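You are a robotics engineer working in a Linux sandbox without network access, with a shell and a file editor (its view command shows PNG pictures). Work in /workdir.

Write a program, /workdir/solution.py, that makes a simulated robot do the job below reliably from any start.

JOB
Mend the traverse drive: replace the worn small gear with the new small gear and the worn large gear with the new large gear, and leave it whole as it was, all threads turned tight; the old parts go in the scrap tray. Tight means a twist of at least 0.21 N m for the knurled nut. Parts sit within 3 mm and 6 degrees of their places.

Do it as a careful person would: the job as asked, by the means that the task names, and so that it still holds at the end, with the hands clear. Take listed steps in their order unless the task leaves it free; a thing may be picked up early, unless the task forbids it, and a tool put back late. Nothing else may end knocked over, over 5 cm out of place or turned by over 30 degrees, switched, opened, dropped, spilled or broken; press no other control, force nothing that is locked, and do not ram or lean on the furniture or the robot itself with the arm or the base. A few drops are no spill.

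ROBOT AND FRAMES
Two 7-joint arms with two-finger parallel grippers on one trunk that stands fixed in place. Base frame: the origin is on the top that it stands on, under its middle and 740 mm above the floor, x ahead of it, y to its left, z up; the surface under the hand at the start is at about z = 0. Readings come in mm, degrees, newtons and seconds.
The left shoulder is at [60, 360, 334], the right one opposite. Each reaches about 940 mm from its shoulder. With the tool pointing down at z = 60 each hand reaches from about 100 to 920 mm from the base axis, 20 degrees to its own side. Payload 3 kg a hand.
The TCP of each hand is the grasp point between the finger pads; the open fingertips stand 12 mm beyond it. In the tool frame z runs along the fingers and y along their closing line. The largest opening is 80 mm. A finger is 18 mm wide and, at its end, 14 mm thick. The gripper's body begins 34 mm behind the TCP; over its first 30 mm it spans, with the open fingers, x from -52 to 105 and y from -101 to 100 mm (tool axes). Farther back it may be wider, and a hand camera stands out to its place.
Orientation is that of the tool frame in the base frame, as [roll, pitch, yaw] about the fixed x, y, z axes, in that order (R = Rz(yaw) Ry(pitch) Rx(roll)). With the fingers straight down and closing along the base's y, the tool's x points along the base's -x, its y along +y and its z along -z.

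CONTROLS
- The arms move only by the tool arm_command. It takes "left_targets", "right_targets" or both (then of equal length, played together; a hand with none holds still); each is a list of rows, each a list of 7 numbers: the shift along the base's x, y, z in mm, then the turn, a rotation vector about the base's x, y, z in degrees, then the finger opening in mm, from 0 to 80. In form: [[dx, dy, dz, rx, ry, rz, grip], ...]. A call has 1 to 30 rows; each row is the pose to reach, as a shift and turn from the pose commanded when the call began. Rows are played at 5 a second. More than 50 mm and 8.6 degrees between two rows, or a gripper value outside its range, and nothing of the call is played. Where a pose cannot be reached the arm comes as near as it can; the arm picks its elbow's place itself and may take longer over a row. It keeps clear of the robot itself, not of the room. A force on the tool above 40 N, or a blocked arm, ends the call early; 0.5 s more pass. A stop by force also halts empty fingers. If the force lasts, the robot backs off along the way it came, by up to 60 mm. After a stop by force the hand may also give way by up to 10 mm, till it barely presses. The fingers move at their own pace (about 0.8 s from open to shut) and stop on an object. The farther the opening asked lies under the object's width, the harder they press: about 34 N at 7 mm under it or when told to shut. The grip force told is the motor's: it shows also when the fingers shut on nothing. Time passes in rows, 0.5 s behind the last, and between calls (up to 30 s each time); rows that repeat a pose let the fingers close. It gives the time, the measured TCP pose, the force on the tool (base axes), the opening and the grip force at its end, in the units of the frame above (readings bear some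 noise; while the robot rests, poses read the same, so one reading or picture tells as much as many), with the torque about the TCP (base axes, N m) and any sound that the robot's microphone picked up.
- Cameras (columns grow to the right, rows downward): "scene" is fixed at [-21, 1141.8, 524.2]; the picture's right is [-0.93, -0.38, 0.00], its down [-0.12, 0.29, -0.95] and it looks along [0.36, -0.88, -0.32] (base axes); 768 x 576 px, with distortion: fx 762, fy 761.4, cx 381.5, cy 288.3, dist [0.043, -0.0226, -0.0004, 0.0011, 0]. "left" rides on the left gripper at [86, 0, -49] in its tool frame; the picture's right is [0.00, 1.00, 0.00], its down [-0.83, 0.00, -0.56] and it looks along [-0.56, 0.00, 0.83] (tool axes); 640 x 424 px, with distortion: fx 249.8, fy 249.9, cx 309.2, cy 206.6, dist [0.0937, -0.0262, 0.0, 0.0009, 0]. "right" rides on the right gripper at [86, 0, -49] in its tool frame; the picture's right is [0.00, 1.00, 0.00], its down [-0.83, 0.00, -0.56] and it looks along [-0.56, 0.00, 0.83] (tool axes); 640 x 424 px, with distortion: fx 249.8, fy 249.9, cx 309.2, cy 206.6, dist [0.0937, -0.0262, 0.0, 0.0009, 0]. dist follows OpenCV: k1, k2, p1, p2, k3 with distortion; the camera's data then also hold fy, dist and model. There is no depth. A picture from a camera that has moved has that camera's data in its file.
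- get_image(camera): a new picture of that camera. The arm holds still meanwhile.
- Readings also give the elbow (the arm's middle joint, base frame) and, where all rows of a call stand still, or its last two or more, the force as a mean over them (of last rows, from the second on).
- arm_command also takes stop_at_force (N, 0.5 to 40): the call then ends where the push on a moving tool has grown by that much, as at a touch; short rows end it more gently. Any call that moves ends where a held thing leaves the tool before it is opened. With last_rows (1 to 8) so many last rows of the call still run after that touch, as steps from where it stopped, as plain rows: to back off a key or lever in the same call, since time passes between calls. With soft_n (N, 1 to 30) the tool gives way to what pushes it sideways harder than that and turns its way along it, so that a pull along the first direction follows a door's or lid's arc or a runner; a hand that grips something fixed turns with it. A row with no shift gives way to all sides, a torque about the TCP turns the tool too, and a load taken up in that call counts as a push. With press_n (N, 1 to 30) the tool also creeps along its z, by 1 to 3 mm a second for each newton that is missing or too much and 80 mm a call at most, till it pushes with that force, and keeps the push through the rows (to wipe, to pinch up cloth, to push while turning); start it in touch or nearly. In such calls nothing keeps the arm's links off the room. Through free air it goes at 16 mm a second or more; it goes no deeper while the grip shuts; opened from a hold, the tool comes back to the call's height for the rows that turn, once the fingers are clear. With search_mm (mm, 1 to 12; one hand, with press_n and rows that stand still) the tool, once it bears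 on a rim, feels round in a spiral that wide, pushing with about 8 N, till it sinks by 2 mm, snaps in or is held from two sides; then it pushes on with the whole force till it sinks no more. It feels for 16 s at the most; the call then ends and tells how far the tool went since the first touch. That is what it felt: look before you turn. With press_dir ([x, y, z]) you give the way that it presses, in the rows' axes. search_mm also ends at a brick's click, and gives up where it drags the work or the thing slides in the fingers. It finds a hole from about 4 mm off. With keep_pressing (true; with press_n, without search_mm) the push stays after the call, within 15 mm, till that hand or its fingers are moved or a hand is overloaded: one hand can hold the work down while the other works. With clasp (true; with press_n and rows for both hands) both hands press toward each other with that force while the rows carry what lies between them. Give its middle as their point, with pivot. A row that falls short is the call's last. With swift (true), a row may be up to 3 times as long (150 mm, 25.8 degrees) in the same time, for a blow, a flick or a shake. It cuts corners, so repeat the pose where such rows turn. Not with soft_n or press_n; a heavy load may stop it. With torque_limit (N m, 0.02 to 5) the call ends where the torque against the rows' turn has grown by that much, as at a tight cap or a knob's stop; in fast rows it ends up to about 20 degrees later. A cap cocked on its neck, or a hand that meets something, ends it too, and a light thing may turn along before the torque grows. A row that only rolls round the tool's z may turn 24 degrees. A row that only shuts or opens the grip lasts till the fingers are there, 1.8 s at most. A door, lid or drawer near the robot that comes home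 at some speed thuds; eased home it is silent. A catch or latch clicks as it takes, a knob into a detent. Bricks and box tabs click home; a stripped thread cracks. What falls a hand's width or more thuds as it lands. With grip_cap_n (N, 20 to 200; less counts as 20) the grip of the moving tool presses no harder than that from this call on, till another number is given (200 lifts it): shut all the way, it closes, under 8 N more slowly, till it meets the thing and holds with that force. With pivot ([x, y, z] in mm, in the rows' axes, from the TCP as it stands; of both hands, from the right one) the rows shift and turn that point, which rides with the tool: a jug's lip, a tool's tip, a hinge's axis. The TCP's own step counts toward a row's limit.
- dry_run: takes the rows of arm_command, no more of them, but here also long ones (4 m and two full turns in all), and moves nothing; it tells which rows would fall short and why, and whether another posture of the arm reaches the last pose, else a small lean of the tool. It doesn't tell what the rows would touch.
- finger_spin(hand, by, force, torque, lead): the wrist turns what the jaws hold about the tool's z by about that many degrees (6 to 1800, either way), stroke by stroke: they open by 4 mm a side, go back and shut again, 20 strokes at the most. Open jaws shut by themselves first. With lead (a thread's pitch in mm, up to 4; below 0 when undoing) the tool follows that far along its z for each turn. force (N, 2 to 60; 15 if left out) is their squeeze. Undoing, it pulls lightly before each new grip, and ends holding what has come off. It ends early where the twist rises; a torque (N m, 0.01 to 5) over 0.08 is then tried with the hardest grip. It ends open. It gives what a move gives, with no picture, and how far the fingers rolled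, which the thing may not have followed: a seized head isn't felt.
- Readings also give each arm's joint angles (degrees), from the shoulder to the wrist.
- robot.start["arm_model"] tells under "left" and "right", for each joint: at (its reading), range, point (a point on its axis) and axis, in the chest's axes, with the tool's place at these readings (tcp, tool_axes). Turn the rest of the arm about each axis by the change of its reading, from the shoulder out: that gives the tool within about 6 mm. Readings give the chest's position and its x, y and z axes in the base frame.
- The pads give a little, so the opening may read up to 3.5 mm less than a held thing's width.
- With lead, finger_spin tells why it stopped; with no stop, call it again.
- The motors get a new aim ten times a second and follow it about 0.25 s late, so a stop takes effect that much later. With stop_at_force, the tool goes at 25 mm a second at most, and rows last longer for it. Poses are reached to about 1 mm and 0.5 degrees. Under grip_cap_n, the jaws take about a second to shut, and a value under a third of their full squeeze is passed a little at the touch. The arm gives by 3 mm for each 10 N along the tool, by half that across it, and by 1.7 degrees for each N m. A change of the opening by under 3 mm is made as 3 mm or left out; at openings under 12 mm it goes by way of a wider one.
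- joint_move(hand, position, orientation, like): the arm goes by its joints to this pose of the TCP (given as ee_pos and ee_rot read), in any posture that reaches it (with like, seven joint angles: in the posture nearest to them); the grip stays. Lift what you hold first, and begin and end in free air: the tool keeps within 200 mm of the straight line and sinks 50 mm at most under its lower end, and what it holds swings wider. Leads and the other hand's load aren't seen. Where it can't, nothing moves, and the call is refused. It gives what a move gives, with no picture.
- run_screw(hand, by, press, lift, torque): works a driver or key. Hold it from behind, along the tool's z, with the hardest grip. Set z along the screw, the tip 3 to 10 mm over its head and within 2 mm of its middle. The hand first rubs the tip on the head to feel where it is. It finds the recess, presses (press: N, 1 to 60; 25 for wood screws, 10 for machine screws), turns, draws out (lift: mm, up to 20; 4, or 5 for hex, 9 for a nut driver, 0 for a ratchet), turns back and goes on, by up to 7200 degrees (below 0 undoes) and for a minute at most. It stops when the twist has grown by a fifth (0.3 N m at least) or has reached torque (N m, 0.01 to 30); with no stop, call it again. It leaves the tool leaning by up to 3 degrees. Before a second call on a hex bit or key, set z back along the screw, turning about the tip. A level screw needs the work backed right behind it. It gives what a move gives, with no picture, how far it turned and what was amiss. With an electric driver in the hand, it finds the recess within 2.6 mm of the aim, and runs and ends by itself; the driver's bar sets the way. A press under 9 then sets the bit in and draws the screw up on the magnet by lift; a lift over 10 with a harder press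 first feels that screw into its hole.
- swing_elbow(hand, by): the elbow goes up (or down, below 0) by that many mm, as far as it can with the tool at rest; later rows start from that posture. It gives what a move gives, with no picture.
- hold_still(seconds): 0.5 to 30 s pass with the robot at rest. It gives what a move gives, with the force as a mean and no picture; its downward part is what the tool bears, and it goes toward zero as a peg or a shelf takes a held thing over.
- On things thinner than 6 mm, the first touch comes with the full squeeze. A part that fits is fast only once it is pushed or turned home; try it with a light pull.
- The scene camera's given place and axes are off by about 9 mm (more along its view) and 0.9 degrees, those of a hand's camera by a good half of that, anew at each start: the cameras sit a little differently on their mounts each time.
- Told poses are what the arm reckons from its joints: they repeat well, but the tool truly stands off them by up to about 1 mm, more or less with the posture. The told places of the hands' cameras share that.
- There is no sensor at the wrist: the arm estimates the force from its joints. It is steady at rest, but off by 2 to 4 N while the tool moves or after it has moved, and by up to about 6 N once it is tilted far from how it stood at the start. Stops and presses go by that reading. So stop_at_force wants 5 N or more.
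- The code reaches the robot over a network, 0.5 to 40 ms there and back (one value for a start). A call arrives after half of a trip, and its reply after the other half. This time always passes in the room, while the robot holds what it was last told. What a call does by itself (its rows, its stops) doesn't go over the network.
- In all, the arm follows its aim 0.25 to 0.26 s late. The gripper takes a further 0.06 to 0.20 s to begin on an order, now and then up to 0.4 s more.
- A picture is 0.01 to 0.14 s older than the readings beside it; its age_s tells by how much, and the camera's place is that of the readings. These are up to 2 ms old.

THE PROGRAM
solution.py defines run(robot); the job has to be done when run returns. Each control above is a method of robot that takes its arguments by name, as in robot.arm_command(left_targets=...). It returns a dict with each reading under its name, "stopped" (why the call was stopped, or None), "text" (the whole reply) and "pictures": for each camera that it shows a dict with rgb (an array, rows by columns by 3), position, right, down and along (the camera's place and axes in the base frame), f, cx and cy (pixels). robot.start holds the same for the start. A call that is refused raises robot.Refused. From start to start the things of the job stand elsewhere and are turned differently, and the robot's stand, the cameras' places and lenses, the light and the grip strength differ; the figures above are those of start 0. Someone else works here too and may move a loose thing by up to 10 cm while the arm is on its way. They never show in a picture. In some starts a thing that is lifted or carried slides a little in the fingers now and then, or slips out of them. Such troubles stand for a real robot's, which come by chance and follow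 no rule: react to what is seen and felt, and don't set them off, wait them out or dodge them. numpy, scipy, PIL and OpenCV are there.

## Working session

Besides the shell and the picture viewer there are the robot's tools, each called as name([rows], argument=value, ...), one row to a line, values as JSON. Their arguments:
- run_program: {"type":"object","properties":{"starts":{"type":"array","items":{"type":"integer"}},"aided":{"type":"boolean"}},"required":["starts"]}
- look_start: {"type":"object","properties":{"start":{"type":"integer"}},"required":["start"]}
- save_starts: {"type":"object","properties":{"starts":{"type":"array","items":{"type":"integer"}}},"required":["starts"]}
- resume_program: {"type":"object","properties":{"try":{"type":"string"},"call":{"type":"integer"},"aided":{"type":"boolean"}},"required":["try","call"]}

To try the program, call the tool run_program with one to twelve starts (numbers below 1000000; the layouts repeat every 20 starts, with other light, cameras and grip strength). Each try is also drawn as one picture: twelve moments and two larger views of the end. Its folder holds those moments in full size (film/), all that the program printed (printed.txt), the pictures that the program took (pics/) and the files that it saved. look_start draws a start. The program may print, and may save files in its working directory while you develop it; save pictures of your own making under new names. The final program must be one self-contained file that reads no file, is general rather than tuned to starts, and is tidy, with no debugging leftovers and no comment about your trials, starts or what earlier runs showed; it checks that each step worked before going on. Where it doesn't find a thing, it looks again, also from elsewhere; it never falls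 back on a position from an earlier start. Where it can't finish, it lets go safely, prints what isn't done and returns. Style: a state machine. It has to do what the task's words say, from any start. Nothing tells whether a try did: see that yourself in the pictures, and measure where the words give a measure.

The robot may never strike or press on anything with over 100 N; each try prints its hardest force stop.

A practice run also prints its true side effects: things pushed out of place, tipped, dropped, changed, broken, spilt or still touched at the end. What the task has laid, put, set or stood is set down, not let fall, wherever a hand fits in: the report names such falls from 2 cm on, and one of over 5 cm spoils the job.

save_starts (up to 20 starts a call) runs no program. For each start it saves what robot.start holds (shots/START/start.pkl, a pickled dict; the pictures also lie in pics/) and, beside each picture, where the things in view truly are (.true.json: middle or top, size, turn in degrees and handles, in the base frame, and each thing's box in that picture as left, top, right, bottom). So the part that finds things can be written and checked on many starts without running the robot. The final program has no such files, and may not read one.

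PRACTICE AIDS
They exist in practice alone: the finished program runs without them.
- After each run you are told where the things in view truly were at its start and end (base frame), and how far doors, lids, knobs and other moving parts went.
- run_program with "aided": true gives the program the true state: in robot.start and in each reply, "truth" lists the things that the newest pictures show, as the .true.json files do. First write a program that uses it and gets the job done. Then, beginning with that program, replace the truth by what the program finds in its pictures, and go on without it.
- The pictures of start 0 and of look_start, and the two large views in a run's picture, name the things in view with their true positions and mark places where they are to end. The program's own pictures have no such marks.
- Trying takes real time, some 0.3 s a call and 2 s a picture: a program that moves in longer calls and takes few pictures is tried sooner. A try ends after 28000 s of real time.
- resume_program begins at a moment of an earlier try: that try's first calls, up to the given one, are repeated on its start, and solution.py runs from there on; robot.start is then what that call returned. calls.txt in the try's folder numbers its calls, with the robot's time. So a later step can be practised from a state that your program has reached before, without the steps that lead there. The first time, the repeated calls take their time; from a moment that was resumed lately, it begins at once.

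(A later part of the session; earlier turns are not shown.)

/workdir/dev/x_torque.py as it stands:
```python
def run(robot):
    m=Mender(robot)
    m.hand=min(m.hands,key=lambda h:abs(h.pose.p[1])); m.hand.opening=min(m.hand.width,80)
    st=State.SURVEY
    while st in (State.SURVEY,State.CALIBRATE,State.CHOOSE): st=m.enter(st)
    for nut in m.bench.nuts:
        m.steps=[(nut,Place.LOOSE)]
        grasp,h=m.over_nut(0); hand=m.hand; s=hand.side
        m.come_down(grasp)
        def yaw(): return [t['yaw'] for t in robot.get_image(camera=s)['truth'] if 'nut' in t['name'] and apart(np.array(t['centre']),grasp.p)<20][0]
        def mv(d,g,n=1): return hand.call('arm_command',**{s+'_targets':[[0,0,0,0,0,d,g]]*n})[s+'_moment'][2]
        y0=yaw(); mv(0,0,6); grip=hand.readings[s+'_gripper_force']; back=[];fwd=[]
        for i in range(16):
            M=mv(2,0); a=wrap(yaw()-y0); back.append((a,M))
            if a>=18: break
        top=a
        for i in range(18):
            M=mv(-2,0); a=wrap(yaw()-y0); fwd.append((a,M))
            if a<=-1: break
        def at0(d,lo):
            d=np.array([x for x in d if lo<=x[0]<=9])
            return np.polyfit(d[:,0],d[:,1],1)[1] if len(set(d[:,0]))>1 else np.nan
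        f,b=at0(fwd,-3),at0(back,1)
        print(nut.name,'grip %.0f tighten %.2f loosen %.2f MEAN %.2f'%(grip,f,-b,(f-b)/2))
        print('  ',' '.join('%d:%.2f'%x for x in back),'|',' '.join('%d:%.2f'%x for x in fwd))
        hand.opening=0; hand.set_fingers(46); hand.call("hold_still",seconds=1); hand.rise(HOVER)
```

run_program(starts=[220,221,222,223,224,225,226,227,228,229], aided=false)

```text
start 220: the program ran to its end; ended at 1504 s after 564 calls; force stops 0; side effects: none; picture: runs/058_start220/film.png
truly, at the start (base frame, mm): small gear middle [376.0, 230.0, 12.0], turned 133.0 degrees; large gear middle [364.0, 324.0, 24.0], turned 175.0 degrees; shaft bridge middle [270.0, 70.0, 57.0], turned -90.0 degrees; knurled nut middle [270.0, 164.0, 59.0], turned -90.0 degrees; knurled nut middle [270.0, -24.0, 59.0], turned -90.0 degrees; worn small gear middle [270.0, 82.0, 30.0], turned -90.0 degrees; worn large gear middle [270.0, 35.0, 30.0], turned -90.0 degrees; scrap tray top [320.0, -270.0, 4.0], turned -90.0 degrees; leaflet middle [619.0, -70.0, 133.0], turned -105.0 degrees; spares board middle [280.0, 330.0, 12.0], turned -103.0 degrees
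truly, at the end (base frame, mm): small gear middle [270.0, 82.0, 30.0], turned 117.0 degrees; large gear middle [270.0, 36.0, 30.0], turned -95.0 degrees; shaft bridge middle [270.0, 70.0, 56.0], turned -90.0 degrees; knurled nut middle [270.0, 164.0, 59.0], turned 26.0 degrees; knurled nut middle [270.0, -24.0, 59.0], turned 129.0 degrees; worn small gear middle [372.0, -254.0, 16.0], turned -51.0 degrees; worn large gear middle [294.0, -237.0, 16.0], turned -89.0 degrees; scrap tray top [320.0, -270.0, 4.0], turned -90.0 degrees; scrap tray middle [320.0, -270.0, 18.0], turned -90.0 degrees; leaflet middle [619.0, -70.0, 133.0], turned -105.0 degrees
The nut at the far end stands 0.55 N m.
The nut at the pinion's end stands 0.56 N m.
The drive is mended.

start 221: the program ran to its end; ended at 1506 s after 605 calls; force stops 0; side effects: none; picture: runs/058_start221/film.png
truly, at the start (base frame, mm): brass pinion middle [220.0, 116.0, 30.0], turned -90.0 degrees; small gear middle [342.0, 283.0, 12.0], turned -32.0 degrees; large gear middle [126.0, 193.0, 12.0], turned 8.0 degrees; shaft bridge middle [220.0, 70.0, 57.0], turned -90.0 degrees; knurled nut middle [220.0, 164.0, 59.0], turned -90.0 degrees; knurled nut middle [220.0, -24.0, 59.0], turned -90.0 degrees; worn small gear middle [220.0, 82.0, 30.0], turned -90.0 degrees; worn large gear middle [220.0, 35.0, 30.0], turned -90.0 degrees; leaflet middle [547.0, 34.0, 133.0], turned -99.0 degrees; spares board middle [349.0, 370.0, 12.0], turned -68.0 degrees; scrap tray middle [270.0, -270.0, 18.0], turned -90.0 degrees
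truly, at the end (base frame, mm): brass pinion middle [220.0, 116.0, 30.0], turned -86.0 degrees; small gear middle [220.0, 82.0, 30.0], turned 51.0 degrees; large gear middle [220.0, 36.0, 30.0], turned 7.0 degrees; shaft bridge middle [220.0, 69.0, 56.0], turned -90.0 degrees; knurled nut middle [220.0, 164.0, 59.0], turned -18.0 degrees; knurled nut middle [220.0, -24.0, 59.0], turned 118.0 degrees; worn small gear middle [297.0, -237.0, 16.0], turned -100.0 degrees; worn large gear middle [323.0, -287.0, 16.0], turned -57.0 degrees; scrap tray top [270.0, -270.0, 4.0], turned -90.0 degrees; spares board middle [349.0, 370.0, 12.0], turned -68.0 degrees; leaflet middle [547.0, 34.0, 133.0], turned -99.0 degrees
Held up: the new small gear is no longer where it was.
The nut at the far end stands 0.55 N m.
The nut at the pinion's end stands 0.45 N m.
The drive is mended.

start 222: the program ran to its end; ended at 1475 s after 586 calls; force stops 0; side effects: none; picture: runs/058_start222/film.png
truly, at the start (base frame, mm): brass pinion middle [270.0, 16.0, 30.0], turned -90.0 degrees; small gear middle [357.0, -59.0, 12.0], turned -141.0 degrees; large gear middle [284.0, 199.0, 18.0], turned -172.0 degrees; shaft bridge middle [270.0, -30.0, 57.0], turned -90.0 degrees; knurled nut middle [270.0, 64.0, 59.0], turned -90.0 degrees; knurled nut middle [270.0, -124.0, 59.0], turned -90.0 degrees; worn small gear middle [270.0, -18.0, 30.0], turned -90.0 degrees; worn large gear middle [270.0, -65.0, 30.0], turned -90.0 degrees; scrap tray top [320.0, -370.0, 4.0], turned -90.0 degrees; leaflet middle [552.0, -92.0, 133.0], turned -93.0 degrees; scrap tray middle [320.0, -370.0, 18.0], turned -90.0 degrees
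truly, at the end (base frame, mm): brass pinion middle [270.0, 16.0, 30.0], turned -84.0 degrees; small gear middle [270.0, -18.0, 30.0], turned 173.0 degrees; large gear middle [270.0, -64.0, 30.0], turned -113.0 degrees; shaft bridge middle [270.0, -30.0, 56.0], turned -90.0 degrees; knurled nut middle [270.0, 64.0, 59.0], turned -47.0 degrees; knurled nut middle [270.0, -124.0, 59.0], turned -139.0 degrees; worn small gear middle [372.0, -353.0, 16.0], turned -51.0 degrees; worn large gear middle [360.0, -403.0, 16.0], turned -83.0 degrees; scrap tray top [320.0, -370.0, 4.0], turned -90.0 degrees; leaflet middle [552.0, -92.0, 133.0], turned -93.0 degrees; scrap tray middle [320.0, -370.0, 18.0], turned -90.0 degrees
Held up: the new small gear is no longer where it was.
The nut at the far end stands 0.59 N m.
The nut at the pinion's end stands 0.55 N m.
The drive is mended.

start 223: the program ran to its end; ended at 1519 s after 601 calls; force stops 0; side effects: none; picture: runs/058_start223/film.png
truly, at the start (base frame, mm): brass pinion middle [220.0, 66.0, 30.0], turned -90.0 degrees; shaft bridge middle [220.0, 20.0, 57.0], turned -90.0 degrees; knurled nut middle [220.0, 114.0, 59.0], turned -90.0 degrees; knurled nut middle [220.0, -74.0, 59.0], turned -90.0 degrees; worn small gear middle [220.0, 32.0, 30.0], turned -90.0 degrees; worn large gear middle [220.0, -15.0, 30.0], turned -90.0 degrees; scrap tray top [270.0, -320.0, 4.0], turned -90.0 degrees; leaflet middle [489.0, -79.0, 133.0], turned -87.0 degrees; spares board middle [384.0, 283.0, 12.0], turned -53.0 degrees
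truly, at the end (base frame, mm): small gear middle [220.0, 32.0, 30.0], turned -72.0 degrees; large gear middle [220.0, -14.0, 30.0], turned 146.0 degrees; shaft bridge middle [219.0, 20.0, 56.0], turned -90.0 degrees; knurled nut middle [220.0, 114.0, 59.0], turned -123.0 degrees; knurled nut middle [220.0, -74.0, 59.0], turned -144.0 degrees; worn small gear middle [310.0, -287.0, 16.0], turned -101.0 degrees; worn large gear middle [321.0, -336.0, 16.0], turned -60.0 degrees; scrap tray top [270.0, -320.0, 4.0], turned -90.0 degrees; spares board middle [384.0, 283.0, 12.0], turned -53.0 degrees; leaflet middle [489.0, -79.0, 133.0], turned -87.0 degrees
Held up: the new small gear is held awkwardly and has to be taken anew.
The nut at the far end stands 0.58 N m.
The nut at the pinion's end stands 0.60 N m.
The drive is mended.

start 224: the program ran to its end; ended at 1468 s after 609 calls; force stops 0; side effects: none; picture: runs/058_start224/film.png
truly, at the start (base frame, mm): brass pinion middle [320.0, 66.0, 30.0], turned -90.0 degrees; small gear middle [249.0, 124.0, 12.0], turned -116.0 degrees; large gear middle [364.0, 432.0, 12.0], turned -37.0 degrees; shaft bridge middle [320.0, 20.0, 57.0], turned -90.0 degrees; knurled nut middle [320.0, 114.0, 59.0], turned -90.0 degrees; knurled nut middle [320.0, -74.0, 59.0], turned -90.0 degrees; worn small gear middle [320.0, 32.0, 30.0], turned -90.0 degrees; worn large gear middle [320.0, -15.0, 30.0], turned -90.0 degrees; scrap tray top [370.0, -320.0, 4.0], turned -90.0 degrees; leaflet middle [690.0, -2.0, 133.0], turned -94.0 degrees; spares board middle [280.0, 355.0, 12.0], turned -92.0 degrees; scrap tray middle [370.0, -320.0, 18.0], turned -90.0 degrees
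truly, at the end (base frame, mm): small gear middle [320.0, 32.0, 30.0], turned -38.0 degrees; large gear middle [320.0, -15.0, 30.0], turned 173.0 degrees; shaft bridge middle [319.0, 19.0, 56.0], turned -90.0 degrees; knurled nut middle [320.0, 114.0, 59.0], turned 70.0 degrees; knurled nut middle [320.0, -74.0, 59.0], turned 30.0 degrees; worn small gear middle [422.0, -305.0, 16.0], turned -131.0 degrees; worn large gear middle [396.0, -352.0, 16.0], turned -92.0 degrees; scrap tray top [370.0, -320.0, 4.0], turned -90.0 degrees; spares board middle [280.0, 355.0, 12.0], turned -92.0 degrees; leaflet middle [690.0, -2.0, 133.0], turned -94.0 degrees
Held up: the new large gear slipped out of the fingers.
The nut at the far end stands 0.59 N m.
The nut at the pinion's end stands 0.64 N m.
The drive is mended.

start 225: the program ran to its end; ended at 1525 s after 566 calls; force stops 0; side effects: none; picture: runs/058_start225/film.png
truly, at the start (base frame, mm): brass pinion middle [220.0, 66.0, 30.0], turned -90.0 degrees; small gear middle [261.0, 174.0, 12.0], turned -137.0 degrees; large gear middle [272.0, 287.0, 24.0], turned 81.0 degrees; shaft bridge middle [220.0, 20.0, 57.0], turned -90.0 degrees; knurled nut middle [220.0, 114.0, 59.0], turned -90.0 degrees; knurled nut middle [220.0, -74.0, 59.0], turned -90.0 degrees; worn small gear middle [220.0, 32.0, 30.0], turned -90.0 degrees; worn large gear middle [220.0, -15.0, 30.0], turned -90.0 degrees; scrap tray top [270.0, -320.0, 4.0], turned -90.0 degrees; leaflet middle [504.0, 36.0, 133.0], turned -82.0 degrees; spares board middle [252.0, 334.0, 12.0], turned -102.0 degrees
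truly, at the end (base frame, mm): brass pinion middle [220.0, 66.0, 30.0], turned -92.0 degrees; small gear middle [220.0, 32.0, 30.0], turned -123.0 degrees; large gear middle [220.0, -15.0, 30.0], turned 7.0 degrees; shaft bridge middle [220.0, 21.0, 56.0], turned -90.0 degrees; knurled nut middle [220.0, 114.0, 59.0], turned 36.0 degrees; knurled nut middle [220.0, -74.0, 59.0], turned -170.0 degrees; worn small gear middle [310.0, -288.0, 16.0], turned -98.0 degrees; worn large gear middle [322.0, -337.0, 16.0], turned -127.0 degrees; scrap tray top [270.0, -320.0, 4.0], turned -90.0 degrees; spares board middle [252.0, 334.0, 12.0], turned -102.0 degrees; leaflet middle [504.0, 36.0, 133.0], turned -82.0 degrees
The nut at the far end stands 0.55 N m.
The nut at the pinion's end stands 0.42 N m.
The drive is mended.

start 226: the program ran to its end; ended at 1438 s after 590 calls; force stops 0; side effects: none; picture: runs/058_start226/film.png
truly, at the start (base frame, mm): brass pinion middle [320.0, 16.0, 30.0], turned -90.0 degrees; small gear middle [234.0, 256.0, 12.0], turned -49.0 degrees; large gear middle [462.0, 76.0, 12.0], turned 170.0 degrees; shaft bridge middle [320.0, -30.0, 57.0], turned -90.0 degrees; knurled nut middle [320.0, 64.0, 59.0], turned -90.0 degrees; knurled nut middle [320.0, -124.0, 59.0], turned -90.0 degrees; worn small gear middle [320.0, -18.0, 30.0], turned -90.0 degrees; worn large gear middle [320.0, -65.0, 30.0], turned -90.0 degrees; scrap tray top [370.0, -370.0, 4.0], turned -90.0 degrees; leaflet middle [637.0, -76.0, 133.0], turned -93.0 degrees; scrap tray middle [370.0, -370.0, 18.0], turned -90.0 degrees; spares board middle [370.0, 250.0, 12.0], turned -90.0 degrees
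truly, at the end (base frame, mm): brass pinion middle [320.0, 16.0, 30.0], turned -91.0 degrees; small gear middle [320.0, -18.0, 30.0], turned 55.0 degrees; large gear middle [320.0, -64.0, 30.0], turned -75.0 degrees; shaft bridge middle [320.0, -29.0, 56.0], turned -90.0 degrees; knurled nut middle [320.0, 64.0, 59.0], turned -63.0 degrees; knurled nut middle [320.0, -124.0, 59.0], turned -128.0 degrees; worn small gear middle [423.0, -354.0, 16.0], turned -134.0 degrees; worn large gear middle [397.0, -402.0, 16.0], turned -89.0 degrees; scrap tray top [370.0, -370.0, 4.0], turned -90.0 degrees; leaflet middle [637.0, -76.0, 133.0], turned -93.0 degrees; scrap tray middle [370.0, -370.0, 18.0], turned -90.0 degrees
Held up: the new small gear is held awkwardly and has to be taken anew.
The nut at the far end stands 0.46 N m.
The nut at the pinion's end stands 0.59 N m.
The drive is mended.

start 227: the program ran to its end; ended at 1495 s after 602 calls; force stops 0; side effects: none; picture: runs/058_start227/film.png
truly, at the start (base frame, mm): brass pinion middle [320.0, 116.0, 30.0], turned -90.0 degrees; small gear middle [238.0, 268.0, 21.0], turned 166.0 degrees; large gear middle [369.0, 294.0, 23.0], turned 1.0 degrees; shaft bridge middle [320.0, 70.0, 57.0], turned -90.0 degrees; knurled nut middle [320.0, 164.0, 59.0], turned -90.0 degrees; knurled nut middle [320.0, -24.0, 59.0], turned -90.0 degrees; worn small gear middle [320.0, 82.0, 30.0], turned -90.0 degrees; worn large gear middle [320.0, 36.0, 30.0], turned -90.0 degrees; leaflet middle [603.0, 4.0, 133.0], turned -83.0 degrees; spares board middle [274.0, 315.0, 12.0], turned -124.0 degrees
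truly, at the end (base frame, mm): brass pinion middle [320.0, 116.0, 30.0], turned -87.0 degrees; small gear middle [320.0, 82.0, 30.0], turned 49.0 degrees; large gear middle [320.0, 36.0, 30.0], turned -42.0 degrees; shaft bridge middle [320.0, 71.0, 56.0], turned -90.0 degrees; knurled nut middle [320.0, 164.0, 59.0], turned 101.0 degrees; knurled nut middle [320.0, -24.0, 59.0], turned 62.0 degrees; worn small gear middle [410.0, -238.0, 16.0], turned -79.0 degrees; worn large gear middle [409.0, -302.0, 16.0], turned -98.0 degrees; scrap tray top [370.0, -270.0, 4.0], turned -90.0 degrees; spares board middle [274.0, 315.0, 12.0], turned -124.0 degrees; leaflet middle [603.0, 4.0, 133.0], turned -83.0 degrees
Held up: the nut at the pinion's end is held awkwardly and has to be taken anew.
The nut at the far end stands 0.57 N m.
The nut at the pinion's end stands 0.46 N m.
The drive is mended.

start 228: the program ran to its end; ended at 1669 s after 672 calls; force stops 0; side effects: none; picture: runs/058_start228/film.png
truly, at the start (base frame, mm): small gear middle [141.0, 177.0, 12.0], turned -33.0 degrees; large gear middle [266.0, 225.0, 24.0], turned 100.0 degrees; shaft bridge middle [220.0, -80.0, 57.0], turned -90.0 degrees; knurled nut middle [220.0, 14.0, 59.0], turned -90.0 degrees; knurled nut middle [220.0, -174.0, 59.0], turned -90.0 degrees; worn small gear middle [220.0, -68.0, 30.0], turned -90.0 degrees; worn large gear middle [220.0, -115.0, 30.0], turned -90.0 degrees; scrap tray top [270.0, -420.0, 4.0], turned -90.0 degrees; leaflet middle [515.0, -67.0, 133.0], turned -89.0 degrees; scrap tray middle [270.0, -420.0, 18.0], turned -90.0 degrees
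truly, at the end (base frame, mm): brass pinion middle [220.0, -34.0, 30.0], turned -99.0 degrees; small gear middle [220.0, -68.0, 30.0], turned 3.0 degrees; large gear middle [220.0, -114.0, 30.0], turned 159.0 degrees; shaft bridge middle [220.0, -80.0, 56.0], turned -90.0 degrees; knurled nut middle [220.0, 14.0, 59.0], turned -173.0 degrees; knurled nut middle [220.0, -174.0, 59.0], turned 33.0 degrees; worn small gear middle [323.0, -406.0, 16.0], turned -159.0 degrees; worn large gear middle [312.0, -452.0, 16.0], turned 160.0 degrees; scrap tray top [270.0, -420.0, 4.0], turned -90.0 degrees; leaflet middle [515.0, -67.0, 133.0], turned -89.0 degrees; scrap tray middle [270.0, -420.0, 18.0], turned -90.0 degrees
The nut at the far end stands 0.51 N m.
The nut at the pinion's end stands 0.55 N m.
The drive is mended.

start 229: the program ran to its end; ended at 1483 s after 609 calls; force stops 0; side effects: none; picture: runs/058_start229/film.png
truly, at the start (base frame, mm): brass pinion middle [320.0, 116.0, 30.0], turned -90.0 degrees; large gear middle [405.0, 191.0, 12.0], turned 147.0 degrees; shaft bridge middle [320.0, 70.0, 57.0], turned -90.0 degrees; knurled nut middle [320.0, 164.0, 59.0], turned -90.0 degrees; knurled nut middle [320.0, -24.0, 59.0], turned -90.0 degrees; worn small gear middle [320.0, 82.0, 30.0], turned -90.0 degrees; worn large gear middle [320.0, 35.0, 30.0], turned -90.0 degrees; scrap tray top [370.0, -270.0, 4.0], turned -90.0 degrees; leaflet middle [615.0, 83.0, 133.0], turned -78.0 degrees; spares board middle [261.0, 322.0, 12.0], turned -84.0 degrees; scrap tray middle [370.0, -270.0, 18.0], turned -90.0 degrees
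truly, at the end (base frame, mm): small gear middle [320.0, 82.0, 30.0], turned 178.0 degrees; large gear middle [320.0, 35.0, 30.0], turned 52.0 degrees; shaft bridge middle [320.0, 70.0, 56.0], turned -90.0 degrees; knurled nut middle [320.0, 164.0, 59.0], turned -47.0 degrees; knurled nut middle [320.0, -24.0, 59.0], turned 146.0 degrees; worn small gear middle [409.0, -239.0, 16.0], turned -80.0 degrees; worn large gear middle [410.0, -303.0, 16.0], turned -87.0 degrees; scrap tray top [370.0, -270.0, 4.0], turned -90.0 degrees; spares board middle [260.0, 323.0, 12.0], turned -84.0 degrees; leaflet middle [615.0, 83.0, 133.0], turned -78.0 degrees
Held up: the new small gear is held awkwardly and has to be taken anew.
The nut at the far end stands 0.56 N m.
The nut at the pinion's end stands 0.43 N m.
The drive is mended.
```

run_program(starts=[230,231,232,233,234,235,236,237,238,239], aided=false)

```text
start 230: the program ran to its end; ended at 1457 s after 582 calls; force stops 0; side effects: none; picture: runs/059_start230/film.png
truly, at the start (base frame, mm): small gear middle [350.0, 158.0, 12.0], turned -54.0 degrees; large gear middle [123.0, 46.0, 12.0], turned 45.0 degrees; shaft bridge middle [220.0, 20.0, 57.0], turned -90.0 degrees; knurled nut middle [220.0, 114.0, 59.0], turned -90.0 degrees; knurled nut middle [220.0, -74.0, 59.0], turned -90.0 degrees; worn small gear middle [220.0, 32.0, 30.0], turned -90.0 degrees; worn large gear middle [220.0, -15.0, 30.0], turned -90.0 degrees; scrap tray top [270.0, -320.0, 4.0], turned -90.0 degrees; leaflet middle [584.0, -24.0, 133.0], turned -86.0 degrees; spares board middle [270.0, 300.0, 12.0], turned -90.0 degrees; scrap tray middle [270.0, -320.0, 18.0], turned -90.0 degrees
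truly, at the end (base frame, mm): small gear middle [220.0, 32.0, 30.0], turned -23.0 degrees; large gear middle [220.0, -15.0, 30.0], turned -31.0 degrees; shaft bridge middle [220.0, 20.0, 56.0], turned -90.0 degrees; knurled nut middle [220.0, 114.0, 59.0], turned -40.0 degrees; knurled nut middle [220.0, -74.0, 59.0], turned -155.0 degrees; worn small gear middle [309.0, -289.0, 16.0], turned -104.0 degrees; worn large gear middle [321.0, -336.0, 16.0], turned -177.0 degrees; scrap tray top [270.0, -320.0, 4.0], turned -90.0 degrees; spares board middle [270.0, 300.0, 12.0], turned -90.0 degrees; leaflet middle [584.0, -24.0, 133.0], turned -86.0 degrees
The nut at the far end stands 0.54 N m.
The nut at the pinion's end stands 0.52 N m.
The drive is mended.

start 231: the program ran to its end; ended at 1492 s after 592 calls; force stops 0; side effects: none; picture: runs/059_start231/film.png
truly, at the start (base frame, mm): small gear middle [220.0, 345.0, 24.0], turned -114.0 degrees; large gear middle [421.0, 210.0, 12.0], turned 81.0 degrees; shaft bridge middle [270.0, 20.0, 57.0], turned -90.0 degrees; knurled nut middle [270.0, 114.0, 59.0], turned -90.0 degrees; knurled nut middle [270.0, -74.0, 59.0], turned -90.0 degrees; worn small gear middle [270.0, 32.0, 30.0], turned -90.0 degrees; worn large gear middle [270.0, -14.0, 30.0], turned -90.0 degrees; scrap tray top [320.0, -320.0, 4.0], turned -90.0 degrees; leaflet middle [597.0, -126.0, 133.0], turned -73.0 degrees; scrap tray middle [320.0, -320.0, 18.0], turned -90.0 degrees; spares board middle [234.0, 334.0, 12.0], turned -73.0 degrees
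truly, at the end (base frame, mm): small gear middle [270.0, 32.0, 30.0], turned -84.0 degrees; large gear middle [270.0, -14.0, 30.0], turned 97.0 degrees; shaft bridge middle [269.0, 20.0, 56.0], turned -90.0 degrees; knurled nut middle [270.0, 114.0, 59.0], turned -22.0 degrees; knurled nut middle [270.0, -74.0, 59.0], turned -9.0 degrees; worn small gear middle [332.0, -289.0, 16.0], turned -71.0 degrees; worn large gear middle [359.0, -337.0, 16.0], turned -91.0 degrees; scrap tray top [320.0, -320.0, 4.0], turned -90.0 degrees; leaflet middle [597.0, -126.0, 133.0], turned -73.0 degrees; scrap tray middle [320.0, -320.0, 18.0], turned -90.0 degrees
Held up: the new small gear is held awkwardly and has to be taken anew.
The nut at the far end stands 0.55 N m.
The nut at the pinion's end stands 0.68 N m.
The drive is mended.

start 232: the program ran to its end; ended at 1610 s after 660 calls; force stops 0; side effects: none; picture: runs/059_start232/film.png
truly, at the start (base frame, mm): brass pinion middle [270.0, 116.0, 30.0], turned -90.0 degrees; small gear middle [355.0, 77.0, 12.0], turned 88.0 degrees; large gear middle [236.0, 302.0, 24.0], turned -77.0 degrees; shaft bridge middle [270.0, 70.0, 57.0], turned -90.0 degrees; knurled nut middle [270.0, 164.0, 59.0], turned -90.0 degrees; knurled nut middle [270.0, -24.0, 59.0], turned -90.0 degrees; worn small gear middle [270.0, 82.0, 30.0], turned -90.0 degrees; worn large gear middle [270.0, 36.0, 30.0], turned -90.0 degrees; leaflet middle [676.0, 165.0, 133.0], turned -89.0 degrees; spares board middle [321.0, 309.0, 12.0], turned -95.0 degrees
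truly, at the end (base frame, mm): brass pinion middle [270.0, 116.0, 30.0], turned -91.0 degrees; small gear middle [270.0, 82.0, 30.0], turned 37.0 degrees; large gear middle [270.0, 36.0, 30.0], turned 63.0 degrees; shaft bridge middle [270.0, 70.0, 56.0], turned -90.0 degrees; knurled nut middle [270.0, 164.0, 59.0], turned 4.0 degrees; knurled nut middle [270.0, -24.0, 59.0], turned 48.0 degrees; worn small gear middle [373.0, -254.0, 16.0], turned -52.0 degrees; worn large gear middle [294.0, -237.0, 16.0], turned -82.0 degrees; scrap tray top [320.0, -270.0, 4.0], turned -90.0 degrees; scrap tray middle [320.0, -270.0, 18.0], turned -90.0 degrees
Held up: the new large gear is held awkwardly and has to be taken anew.
Held up: the new large gear is held awkwardly and has to be taken anew.
The nut at the far end stands 0.63 N m.
The nut at the pinion's end stands 0.60 N m.
The drive is mended.

start 233: the program ran to its end; ended at 1461 s after 577 calls; force stops 0; side effects: none; picture: runs/059_start233/film.png
truly, at the start (base frame, mm): brass pinion middle [270.0, 16.0, 30.0], turned -90.0 degrees; small gear middle [347.0, 96.0, 12.0], turned -44.0 degrees; large gear middle [436.0, 132.0, 12.0], turned -132.0 degrees; shaft bridge middle [270.0, -30.0, 57.0], turned -90.0 degrees; knurled nut middle [270.0, 64.0, 59.0], turned -90.0 degrees; knurled nut middle [270.0, -124.0, 59.0], turned -90.0 degrees; worn small gear middle [270.0, -18.0, 30.0], turned -90.0 degrees; worn large gear middle [270.0, -65.0, 30.0], turned -90.0 degrees; scrap tray top [320.0, -370.0, 4.0], turned -90.0 degrees; leaflet middle [538.0, -187.0, 133.0], turned -87.0 degrees; scrap tray middle [320.0, -370.0, 18.0], turned -90.0 degrees
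truly, at the end (base frame, mm): brass pinion middle [270.0, 16.0, 30.0], turned -90.0 degrees; small gear middle [270.0, -18.0, 30.0], turned -110.0 degrees; large gear middle [270.0, -64.0, 30.0], turned -46.0 degrees; shaft bridge middle [270.0, -30.0, 56.0], turned -90.0 degrees; knurled nut middle [270.0, 64.0, 59.0], turned 30.0 degrees; knurled nut middle [270.0, -124.0, 59.0], turned -17.0 degrees; worn small gear middle [373.0, -387.0, 16.0], turned -54.0 degrees; worn large gear middle [346.0, -338.0, 16.0], turned -92.0 degrees; scrap tray top [320.0, -370.0, 4.0], turned -90.0 degrees; leaflet middle [538.0, -187.0, 133.0], turned -87.0 degrees; scrap tray middle [320.0, -370.0, 18.0], turned -90.0 degrees
The nut at the far end stands 0.58 N m.
The nut at the pinion's end stands 0.51 N m.
The drive is mended.

start 234: the program ran to its end; ended at 1411 s after 565 calls; force stops 0; side effects: none; picture: runs/059_start234/film.png
truly, at the start (base frame, mm): brass pinion middle [320.0, 66.0, 30.0], turned -90.0 degrees; small gear middle [477.0, 194.0, 12.0], turned 111.0 degrees; large gear middle [378.0, 184.0, 12.0], turned 40.0 degrees; shaft bridge middle [320.0, 20.0, 57.0], turned -90.0 degrees; knurled nut middle [320.0, 114.0, 59.0], turned -90.0 degrees; knurled nut middle [320.0, -74.0, 59.0], turned -90.0 degrees; worn small gear middle [320.0, 32.0, 30.0], turned -90.0 degrees; worn large gear middle [320.0, -15.0, 30.0], turned -90.0 degrees; spares board middle [370.0, 300.0, 12.0], turned -90.0 degrees; leaflet middle [624.0, 25.0, 133.0], turned -91.0 degrees; scrap tray middle [370.0, -320.0, 18.0], turned -90.0 degrees
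truly, at the end (base frame, mm): brass pinion middle [320.0, 66.0, 30.0], turned -90.0 degrees; small gear middle [320.0, 32.0, 30.0], turned -143.0 degrees; large gear middle [320.0, -14.0, 30.0], turned -6.0 degrees; shaft bridge middle [320.0, 20.0, 56.0], turned -90.0 degrees; knurled nut middle [320.0, 114.0, 59.0], turned -73.0 degrees; knurled nut middle [320.0, -74.0, 59.0], turned 13.0 degrees; worn small gear middle [422.0, -303.0, 16.0], turned -49.0 degrees; worn large gear middle [397.0, -352.0, 16.0], turned -84.0 degrees; scrap tray top [370.0, -320.0, 4.0], turned -90.0 degrees; spares board middle [370.0, 300.0, 12.0], turned -90.0 degrees; leaflet middle [624.0, 25.0, 133.0], turned -91.0 degrees
The nut at the far end stands 0.51 N m.
The nut at the pinion's end stands 0.62 N m.
The drive is mended.

start 235: the program ran to its end; ended at 1488 s after 618 calls; force stops 0; side effects: none; picture: runs/059_start235/film.png
truly, at the start (base frame, mm): brass pinion middle [270.0, 66.0, 30.0], turned -90.0 degrees; small gear middle [256.0, 316.0, 24.0], turned 121.0 degrees; large gear middle [178.0, 121.0, 12.0], turned 42.0 degrees; shaft bridge middle [270.0, 20.0, 57.0], turned -90.0 degrees; knurled nut middle [270.0, 114.0, 59.0], turned -90.0 degrees; knurled nut middle [270.0, -74.0, 59.0], turned -90.0 degrees; worn small gear middle [270.0, 32.0, 30.0], turned -90.0 degrees; worn large gear middle [270.0, -14.0, 30.0], turned -90.0 degrees; scrap tray top [320.0, -320.0, 4.0], turned -90.0 degrees; leaflet middle [662.0, 71.0, 133.0], turned -92.0 degrees; spares board middle [304.0, 287.0, 12.0], turned -69.0 degrees; scrap tray middle [320.0, -320.0, 18.0], turned -90.0 degrees
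truly, at the end (base frame, mm): brass pinion middle [270.0, 66.0, 30.0], turned -88.0 degrees; small gear middle [270.0, 32.0, 30.0], turned 122.0 degrees; large gear middle [270.0, -15.0, 30.0], turned -99.0 degrees; shaft bridge middle [270.0, 20.0, 56.0], turned -90.0 degrees; knurled nut middle [270.0, 114.0, 59.0], turned -6.0 degrees; knurled nut middle [270.0, -74.0, 59.0], turned -59.0 degrees; worn small gear middle [333.0, -288.0, 16.0], turned -73.0 degrees; worn large gear middle [359.0, -337.0, 16.0], turned -89.0 degrees; scrap tray top [320.0, -320.0, 4.0], turned -90.0 degrees; scrap tray middle [320.0, -320.0, 18.0], turned -90.0 degrees; leaflet middle [662.0, 71.0, 133.0], turned -92.0 degrees
Held up: the new small gear is held awkwardly and has to be taken anew.
Held up: the bridge is no longer where it was.
The nut at the far end stands 0.62 N m.
The nut at the pinion's end stands 0.51 N m.
The drive is mended.

start 236: the program ran to its end; ended at 1432 s after 542 calls; force stops 0; side effects: none; picture: runs/059_start236/film.png
truly, at the start (base frame, mm): brass pinion middle [320.0, 116.0, 30.0], turned -90.0 degrees; small gear middle [460.0, 116.0, 12.0], turned -146.0 degrees; large gear middle [397.0, 454.0, 18.0], turned -105.0 degrees; shaft bridge middle [320.0, 70.0, 57.0], turned -90.0 degrees; knurled nut middle [320.0, 164.0, 59.0], turned -90.0 degrees; knurled nut middle [320.0, -24.0, 59.0], turned -90.0 degrees; worn small gear middle [320.0, 82.0, 30.0], turned -90.0 degrees; worn large gear middle [320.0, 35.0, 30.0], turned -90.0 degrees; scrap tray top [370.0, -270.0, 4.0], turned -90.0 degrees; spares board middle [405.0, 380.0, 12.0], turned -82.0 degrees; leaflet middle [667.0, 31.0, 133.0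], turned -70.0 degrees; scrap tray middle [370.0, -270.0, 18.0], turned -90.0 degrees
truly, at the end (base frame, mm): brass pinion middle [320.0, 116.0, 30.0], turned -90.0 degrees; small gear middle [320.0, 82.0, 30.0], turned -72.0 degrees; large gear middle [320.0, 35.0, 30.0], turned -118.0 degrees; shaft bridge middle [320.0, 70.0, 56.0], turned -90.0 degrees; knurled nut middle [320.0, 164.0, 59.0], turned 101.0 degrees; knurled nut middle [320.0, -24.0, 59.0], turned 126.0 degrees; worn small gear middle [409.0, -239.0, 16.0], turned -76.0 degrees; worn large gear middle [410.0, -303.0, 16.0], turned -86.0 degrees; scrap tray top [370.0, -270.0, 4.0], turned -90.0 degrees; spares board middle [405.0, 380.0, 12.0], turned -82.0 degrees; leaflet middle [667.0, 31.0, 133.0], turned -70.0 degrees
The nut at the far end stands 0.59 N m.
The nut at the pinion's end stands 0.72 N m.
The drive is mended.

start 237: the program ran to its end; ended at 1458 s after 584 calls; force stops 0; side effects: none; picture: runs/059_start237/film.png
truly, at the start (base frame, mm): brass pinion middle [270.0, -34.0, 30.0], turned -90.0 degrees; small gear middle [186.0, 19.0, 12.0], turned 157.0 degrees; large gear middle [176.0, 181.0, 12.0], turned -92.0 degrees; shaft bridge middle [270.0, -80.0, 57.0], turned -90.0 degrees; knurled nut middle [270.0, 14.0, 59.0], turned -90.0 degrees; knurled nut middle [270.0, -174.0, 59.0], turned -90.0 degrees; worn small gear middle [270.0, -68.0, 30.0], turned -90.0 degrees; worn large gear middle [270.0, -115.0, 30.0], turned -90.0 degrees; scrap tray top [320.0, -420.0, 4.0], turned -90.0 degrees; leaflet middle [640.0, 37.0, 133.0], turned -83.0 degrees; scrap tray middle [320.0, -420.0, 18.0], turned -90.0 degrees; spares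 board middle [320.0, 200.0, 12.0], turned -90.0 degrees
truly, at the end (base frame, mm): brass pinion middle [270.0, -34.0, 30.0], turned -90.0 degrees; small gear middle [270.0, -68.0, 30.0], turned -143.0 degrees; large gear middle [270.0, -115.0, 30.0], turned -62.0 degrees; shaft bridge middle [270.0, -80.0, 56.0], turned -90.0 degrees; knurled nut middle [270.0, 14.0, 59.0], turned -33.0 degrees; knurled nut middle [270.0, -174.0, 59.0], turned -140.0 degrees; worn small gear middle [371.0, -437.0, 16.0], turned -127.0 degrees; worn large gear middle [359.0, -389.0, 16.0], turned -97.0 degrees; scrap tray top [320.0, -420.0, 4.0], turned -90.0 degrees; scrap tray middle [320.0, -420.0, 18.0], turned -90.0 degrees
The nut at the far end stands 0.55 N m.
The nut at the pinion's end stands 0.48 N m.
The drive is mended.

start 238: the program ran to its end; ended at 1565 s after 655 calls; force stops 0; side effects: none; picture: runs/059_start238/film.png
truly, at the start (base frame, mm): small gear middle [421.0, 388.0, 24.0], turned -157.0 degrees; large gear middle [229.0, 299.0, 12.0], turned 72.0 degrees; shaft bridge middle [320.0, 70.0, 57.0], turned -90.0 degrees; knurled nut middle [320.0, 164.0, 59.0], turned -90.0 degrees; knurled nut middle [320.0, -24.0, 59.0], turned -90.0 degrees; worn small gear middle [320.0, 82.0, 30.0], turned -90.0 degrees; worn large gear middle [320.0, 35.0, 30.0], turned -90.0 degrees; scrap tray top [370.0, -270.0, 4.0], turned -90.0 degrees; leaflet middle [661.0, 40.0, 133.0], turned -69.0 degrees; spares board middle [396.0, 366.0, 12.0], turned -110.0 degrees; scrap tray middle [370.0, -270.0, 18.0], turned -90.0 degrees
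truly, at the end (base frame, mm): small gear middle [320.0, 82.0, 30.0], turned -163.0 degrees; large gear middle [320.0, 36.0, 30.0], turned -4.0 degrees; shaft bridge middle [320.0, 71.0, 56.0], turned -90.0 degrees; knurled nut middle [320.0, 164.0, 59.0], turned -31.0 degrees; knurled nut middle [320.0, -24.0, 59.0], turned 58.0 degrees; worn small gear middle [410.0, -239.0, 16.0], turned -76.0 degrees; worn large gear middle [412.0, -302.0, 16.0], turned -87.0 degrees; scrap tray top [370.0, -270.0, 4.0], turned -90.0 degrees; spares board middle [396.0, 366.0, 12.0], turned -110.0 degrees; leaflet middle [661.0, 40.0, 133.0], turned -69.0 degrees
Held up: the new large gear is held awkwardly and has to be taken anew.
Held up: the nut at the far end slipped out of the fingers.
Held up: the nut at the far end is not on its seat.
The nut at the far end stands 0.61 N m.
The nut at the pinion's end stands 0.54 N m.
The drive is mended.

start 239: the program ran to its end; ended at 1397 s after 582 calls; force stops 0; side effects: none; picture: runs/059_start239/film.png
truly, at the start (base frame, mm): brass pinion middle [320.0, 16.0, 30.0], turned -90.0 degrees; small gear middle [248.0, 86.0, 12.0], turned -125.0 degrees; large gear middle [347.0, 333.0, 24.0], turned -71.0 degrees; shaft bridge middle [320.0, -30.0, 57.0], turned -90.0 degrees; knurled nut middle [320.0, 64.0, 59.0], turned -90.0 degrees; knurled nut middle [320.0, -124.0, 59.0], turned -90.0 degrees; worn small gear middle [320.0, -18.0, 30.0], turned -90.0 degrees; worn large gear middle [320.0, -65.0, 30.0], turned -90.0 degrees; spares board middle [331.0, 298.0, 12.0], turned -89.0 degrees; leaflet middle [694.0, -101.0, 133.0], turned -89.0 degrees; scrap tray middle [370.0, -370.0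, 18.0], turned -90.0 degrees
truly, at the end (base frame, mm): brass pinion middle [320.0, 16.0, 30.0], turned -93.0 degrees; small gear middle [320.0, -18.0, 30.0], turned -53.0 degrees; large gear middle [320.0, -64.0, 30.0], turned -47.0 degrees; shaft bridge middle [319.0, -30.0, 56.0], turned -90.0 degrees; knurled nut middle [320.0, 64.0, 59.0], turned -34.0 degrees; knurled nut middle [320.0, -124.0, 59.0], turned 78.0 degrees; worn small gear middle [423.0, -354.0, 16.0], turned -30.0 degrees; worn large gear middle [397.0, -402.0, 16.0], turned -91.0 degrees; scrap tray top [370.0, -370.0, 4.0], turned -90.0 degrees; scrap tray middle [370.0, -370.0, 18.0], turned -90.0 degrees; leaflet middle [694.0, -101.0, 133.0], turned -89.0 degrees
The nut at the far end stands 0.56 N m.
The nut at the pinion's end stands 0.54 N m.
The drive is mended.
```

```bash
cd /workdir && sed -e 's/M=mv(2,0)/M=mv(3,0)/; s/M=mv(-2,0)/M=mv(-3,0)/; s/range(16)/range(20)/; s/range(18)/range(10)/' dev/x_torque.py > dev/x_torque3.py && cat src/*.py dev/x_torque3.py > solution.py && python -m py_compile solution.py
```

```text
(no output)
```

resume_program(try="058_start225", call=566, aided=true)

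```text
start 225: the program ran to its end; ended at 1704 s after 184 calls; force stops 0; side effects: none; picture: runs/060_start225/film.png
truly, at the start (base frame, mm): brass pinion middle [220.0, 66.0, 30.0], turned -90.0 degrees; small gear middle [261.0, 174.0, 12.0], turned -137.0 degrees; large gear middle [272.0, 287.0, 24.0], turned 81.0 degrees; shaft bridge middle [220.0, 20.0, 57.0], turned -90.0 degrees; knurled nut middle [220.0, 114.0, 59.0], turned -90.0 degrees; knurled nut middle [220.0, -74.0, 59.0], turned -90.0 degrees; worn small gear middle [220.0, 32.0, 30.0], turned -90.0 degrees; worn large gear middle [220.0, -15.0, 30.0], turned -90.0 degrees; scrap tray top [270.0, -320.0, 4.0], turned -90.0 degrees; leaflet middle [504.0, 36.0, 133.0], turned -82.0 degrees; spares board middle [252.0, 334.0, 12.0], turned -102.0 degrees
truly, at the end (base frame, mm): brass pinion middle [220.0, 66.0, 30.0], turned -92.0 degrees; small gear middle [220.0, 32.0, 30.0], turned -123.0 degrees; large gear middle [220.0, -15.0, 30.0], turned 7.0 degrees; shaft bridge middle [220.0, 21.0, 56.0], turned -90.0 degrees; knurled nut middle [220.0, 114.0, 59.0], turned 36.0 degrees; knurled nut middle [220.0, -74.0, 59.0], turned -170.0 degrees; worn small gear middle [310.0, -288.0, 16.0], turned -98.0 degrees; worn large gear middle [322.0, -337.0, 16.0], turned -127.0 degrees; scrap tray top [270.0, -320.0, 4.0], turned -90.0 degrees; spares board middle [252.0, 334.0, 12.0], turned -102.0 degrees; leaflet middle [504.0, 36.0, 133.0], turned -82.0 degrees; scrap tray middle [270.0, -320.0, 18.0], turned -90.0 degrees
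nut at the far end grip 41 tighten 0.36 loosen 0.37 MEAN 0.36
   0:-0.71 0:-0.58 0:-0.54 1:-0.40 1:-0.45 1:-0.40 1:-0.21 1:-0.11 1:-0.32 1:-0.76 3:-0.60 6:-0.65 9:-0.57 12:-0.43 15:-0.58 18:-0.37 | 17:-0.07 15:0.09 12:0.25 10:0.27 7:0.30 5:0.46 2:0.28 0:0.42 0:0.39 0:0.30
nut at the pinion's end grip 41 tighten 0.67 loosen 0.48 MEAN 0.58
   0:-0.32 0:-0.14 0:-0.03 0:0.07 0:0.00 0:-0.29 2:-0.36 5:-0.31 8:-0.08 11:-0.22 14:-0.18 17:0.00 20:0.19 | 19:0.08 17:0.38 14:0.25 11:0.37 9:0.41 7:0.59 4:0.79 2:0.64 0:0.75 0:0.48
```

resume_program(try="058_start229", call=609, aided=true)

```text
start 229: the program ran to its end; ended at 1669 s after 185 calls; force stops 0; side effects: none; picture: runs/061_start229/film.png
truly, at the start (base frame, mm): brass pinion middle [320.0, 116.0, 30.0], turned -90.0 degrees; large gear middle [405.0, 191.0, 12.0], turned 147.0 degrees; shaft bridge middle [320.0, 70.0, 57.0], turned -90.0 degrees; knurled nut middle [320.0, 164.0, 59.0], turned -90.0 degrees; knurled nut middle [320.0, -24.0, 59.0], turned -90.0 degrees; worn small gear middle [320.0, 82.0, 30.0], turned -90.0 degrees; worn large gear middle [320.0, 35.0, 30.0], turned -90.0 degrees; scrap tray top [370.0, -270.0, 4.0], turned -90.0 degrees; leaflet middle [615.0, 83.0, 133.0], turned -78.0 degrees; spares board middle [261.0, 322.0, 12.0], turned -84.0 degrees; scrap tray middle [370.0, -270.0, 18.0], turned -90.0 degrees
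truly, at the end (base frame, mm): brass pinion middle [320.0, 116.0, 30.0], turned -90.0 degrees; small gear middle [320.0, 82.0, 30.0], turned 178.0 degrees; large gear middle [320.0, 35.0, 30.0], turned 52.0 degrees; shaft bridge middle [320.0, 70.0, 56.0], turned -90.0 degrees; knurled nut middle [320.0, 164.0, 59.0], turned -45.0 degrees; knurled nut middle [320.0, -24.0, 59.0], turned 146.0 degrees; worn small gear middle [409.0, -239.0, 16.0], turned -80.0 degrees; worn large gear middle [410.0, -303.0, 16.0], turned -87.0 degrees; scrap tray top [370.0, -270.0, 4.0], turned -90.0 degrees; spares board middle [260.0, 323.0, 12.0], turned -84.0 degrees; leaflet middle [615.0, 83.0, 133.0], turned -78.0 degrees; scrap tray middle [370.0, -270.0, 18.0], turned -90.0 degrees
nut at the far end grip 40 tighten 0.56 loosen 0.27 MEAN 0.41
   0:-0.54 0:-0.41 0:-0.43 0:-0.37 1:-0.21 1:-0.32 1:-0.28 1:-0.17 1:-0.09 1:-0.22 1:-0.54 3:-0.53 6:-0.48 9:-0.32 12:-0.36 15:-0.25 18:-0.17 | 17:0.18 15:0.33 12:0.33 10:0.34 7:0.57 5:0.40 3:0.64 0:0.61 0:0.58 0:0.46
nut at the pinion's end grip 39 tighten 0.34 loosen 0.78 MEAN 0.56
   0:-0.42 0:-0.28 0:-0.22 0:-0.36 0:-0.50 2:-0.77 5:-0.54 8:-0.59 11:-0.43 14:-0.44 17:-0.35 20:-0.21 | 19:0.06 17:0.16 14:0.22 12:0.21 9:0.39 7:0.36 4:0.33 2:0.42 2:0.39 2:0.26
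```

```bash
cd /workdir && cp old/final_058.py solution.py && cmp solution.py runs/059_start239/solution.py && cmp solution.py runs/058_start220/solution.py && echo final_in_place
```

```text
final_in_place
```

View /workdir/runs/059_start238/film.png

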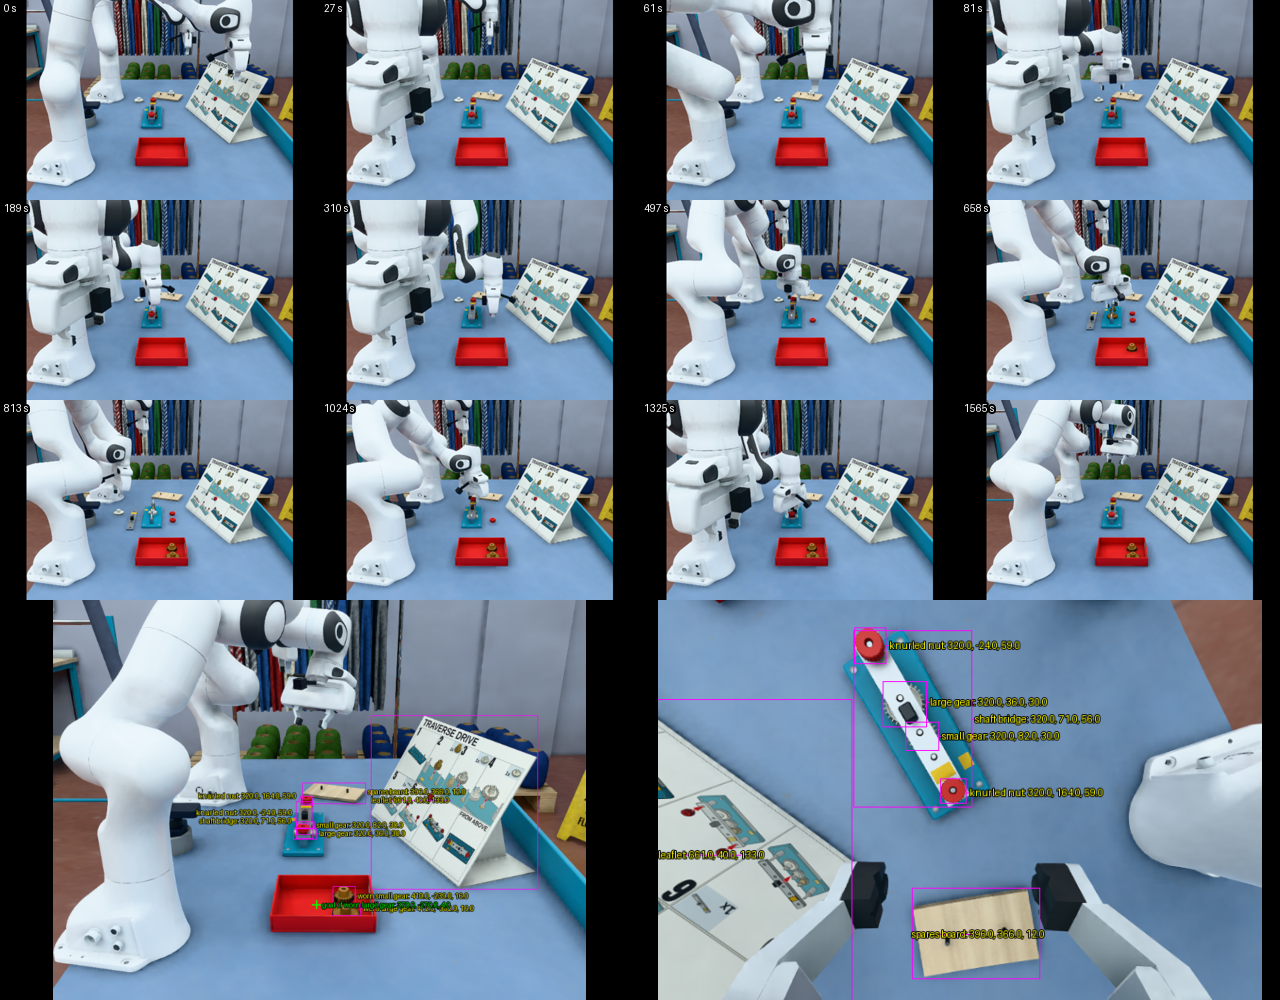

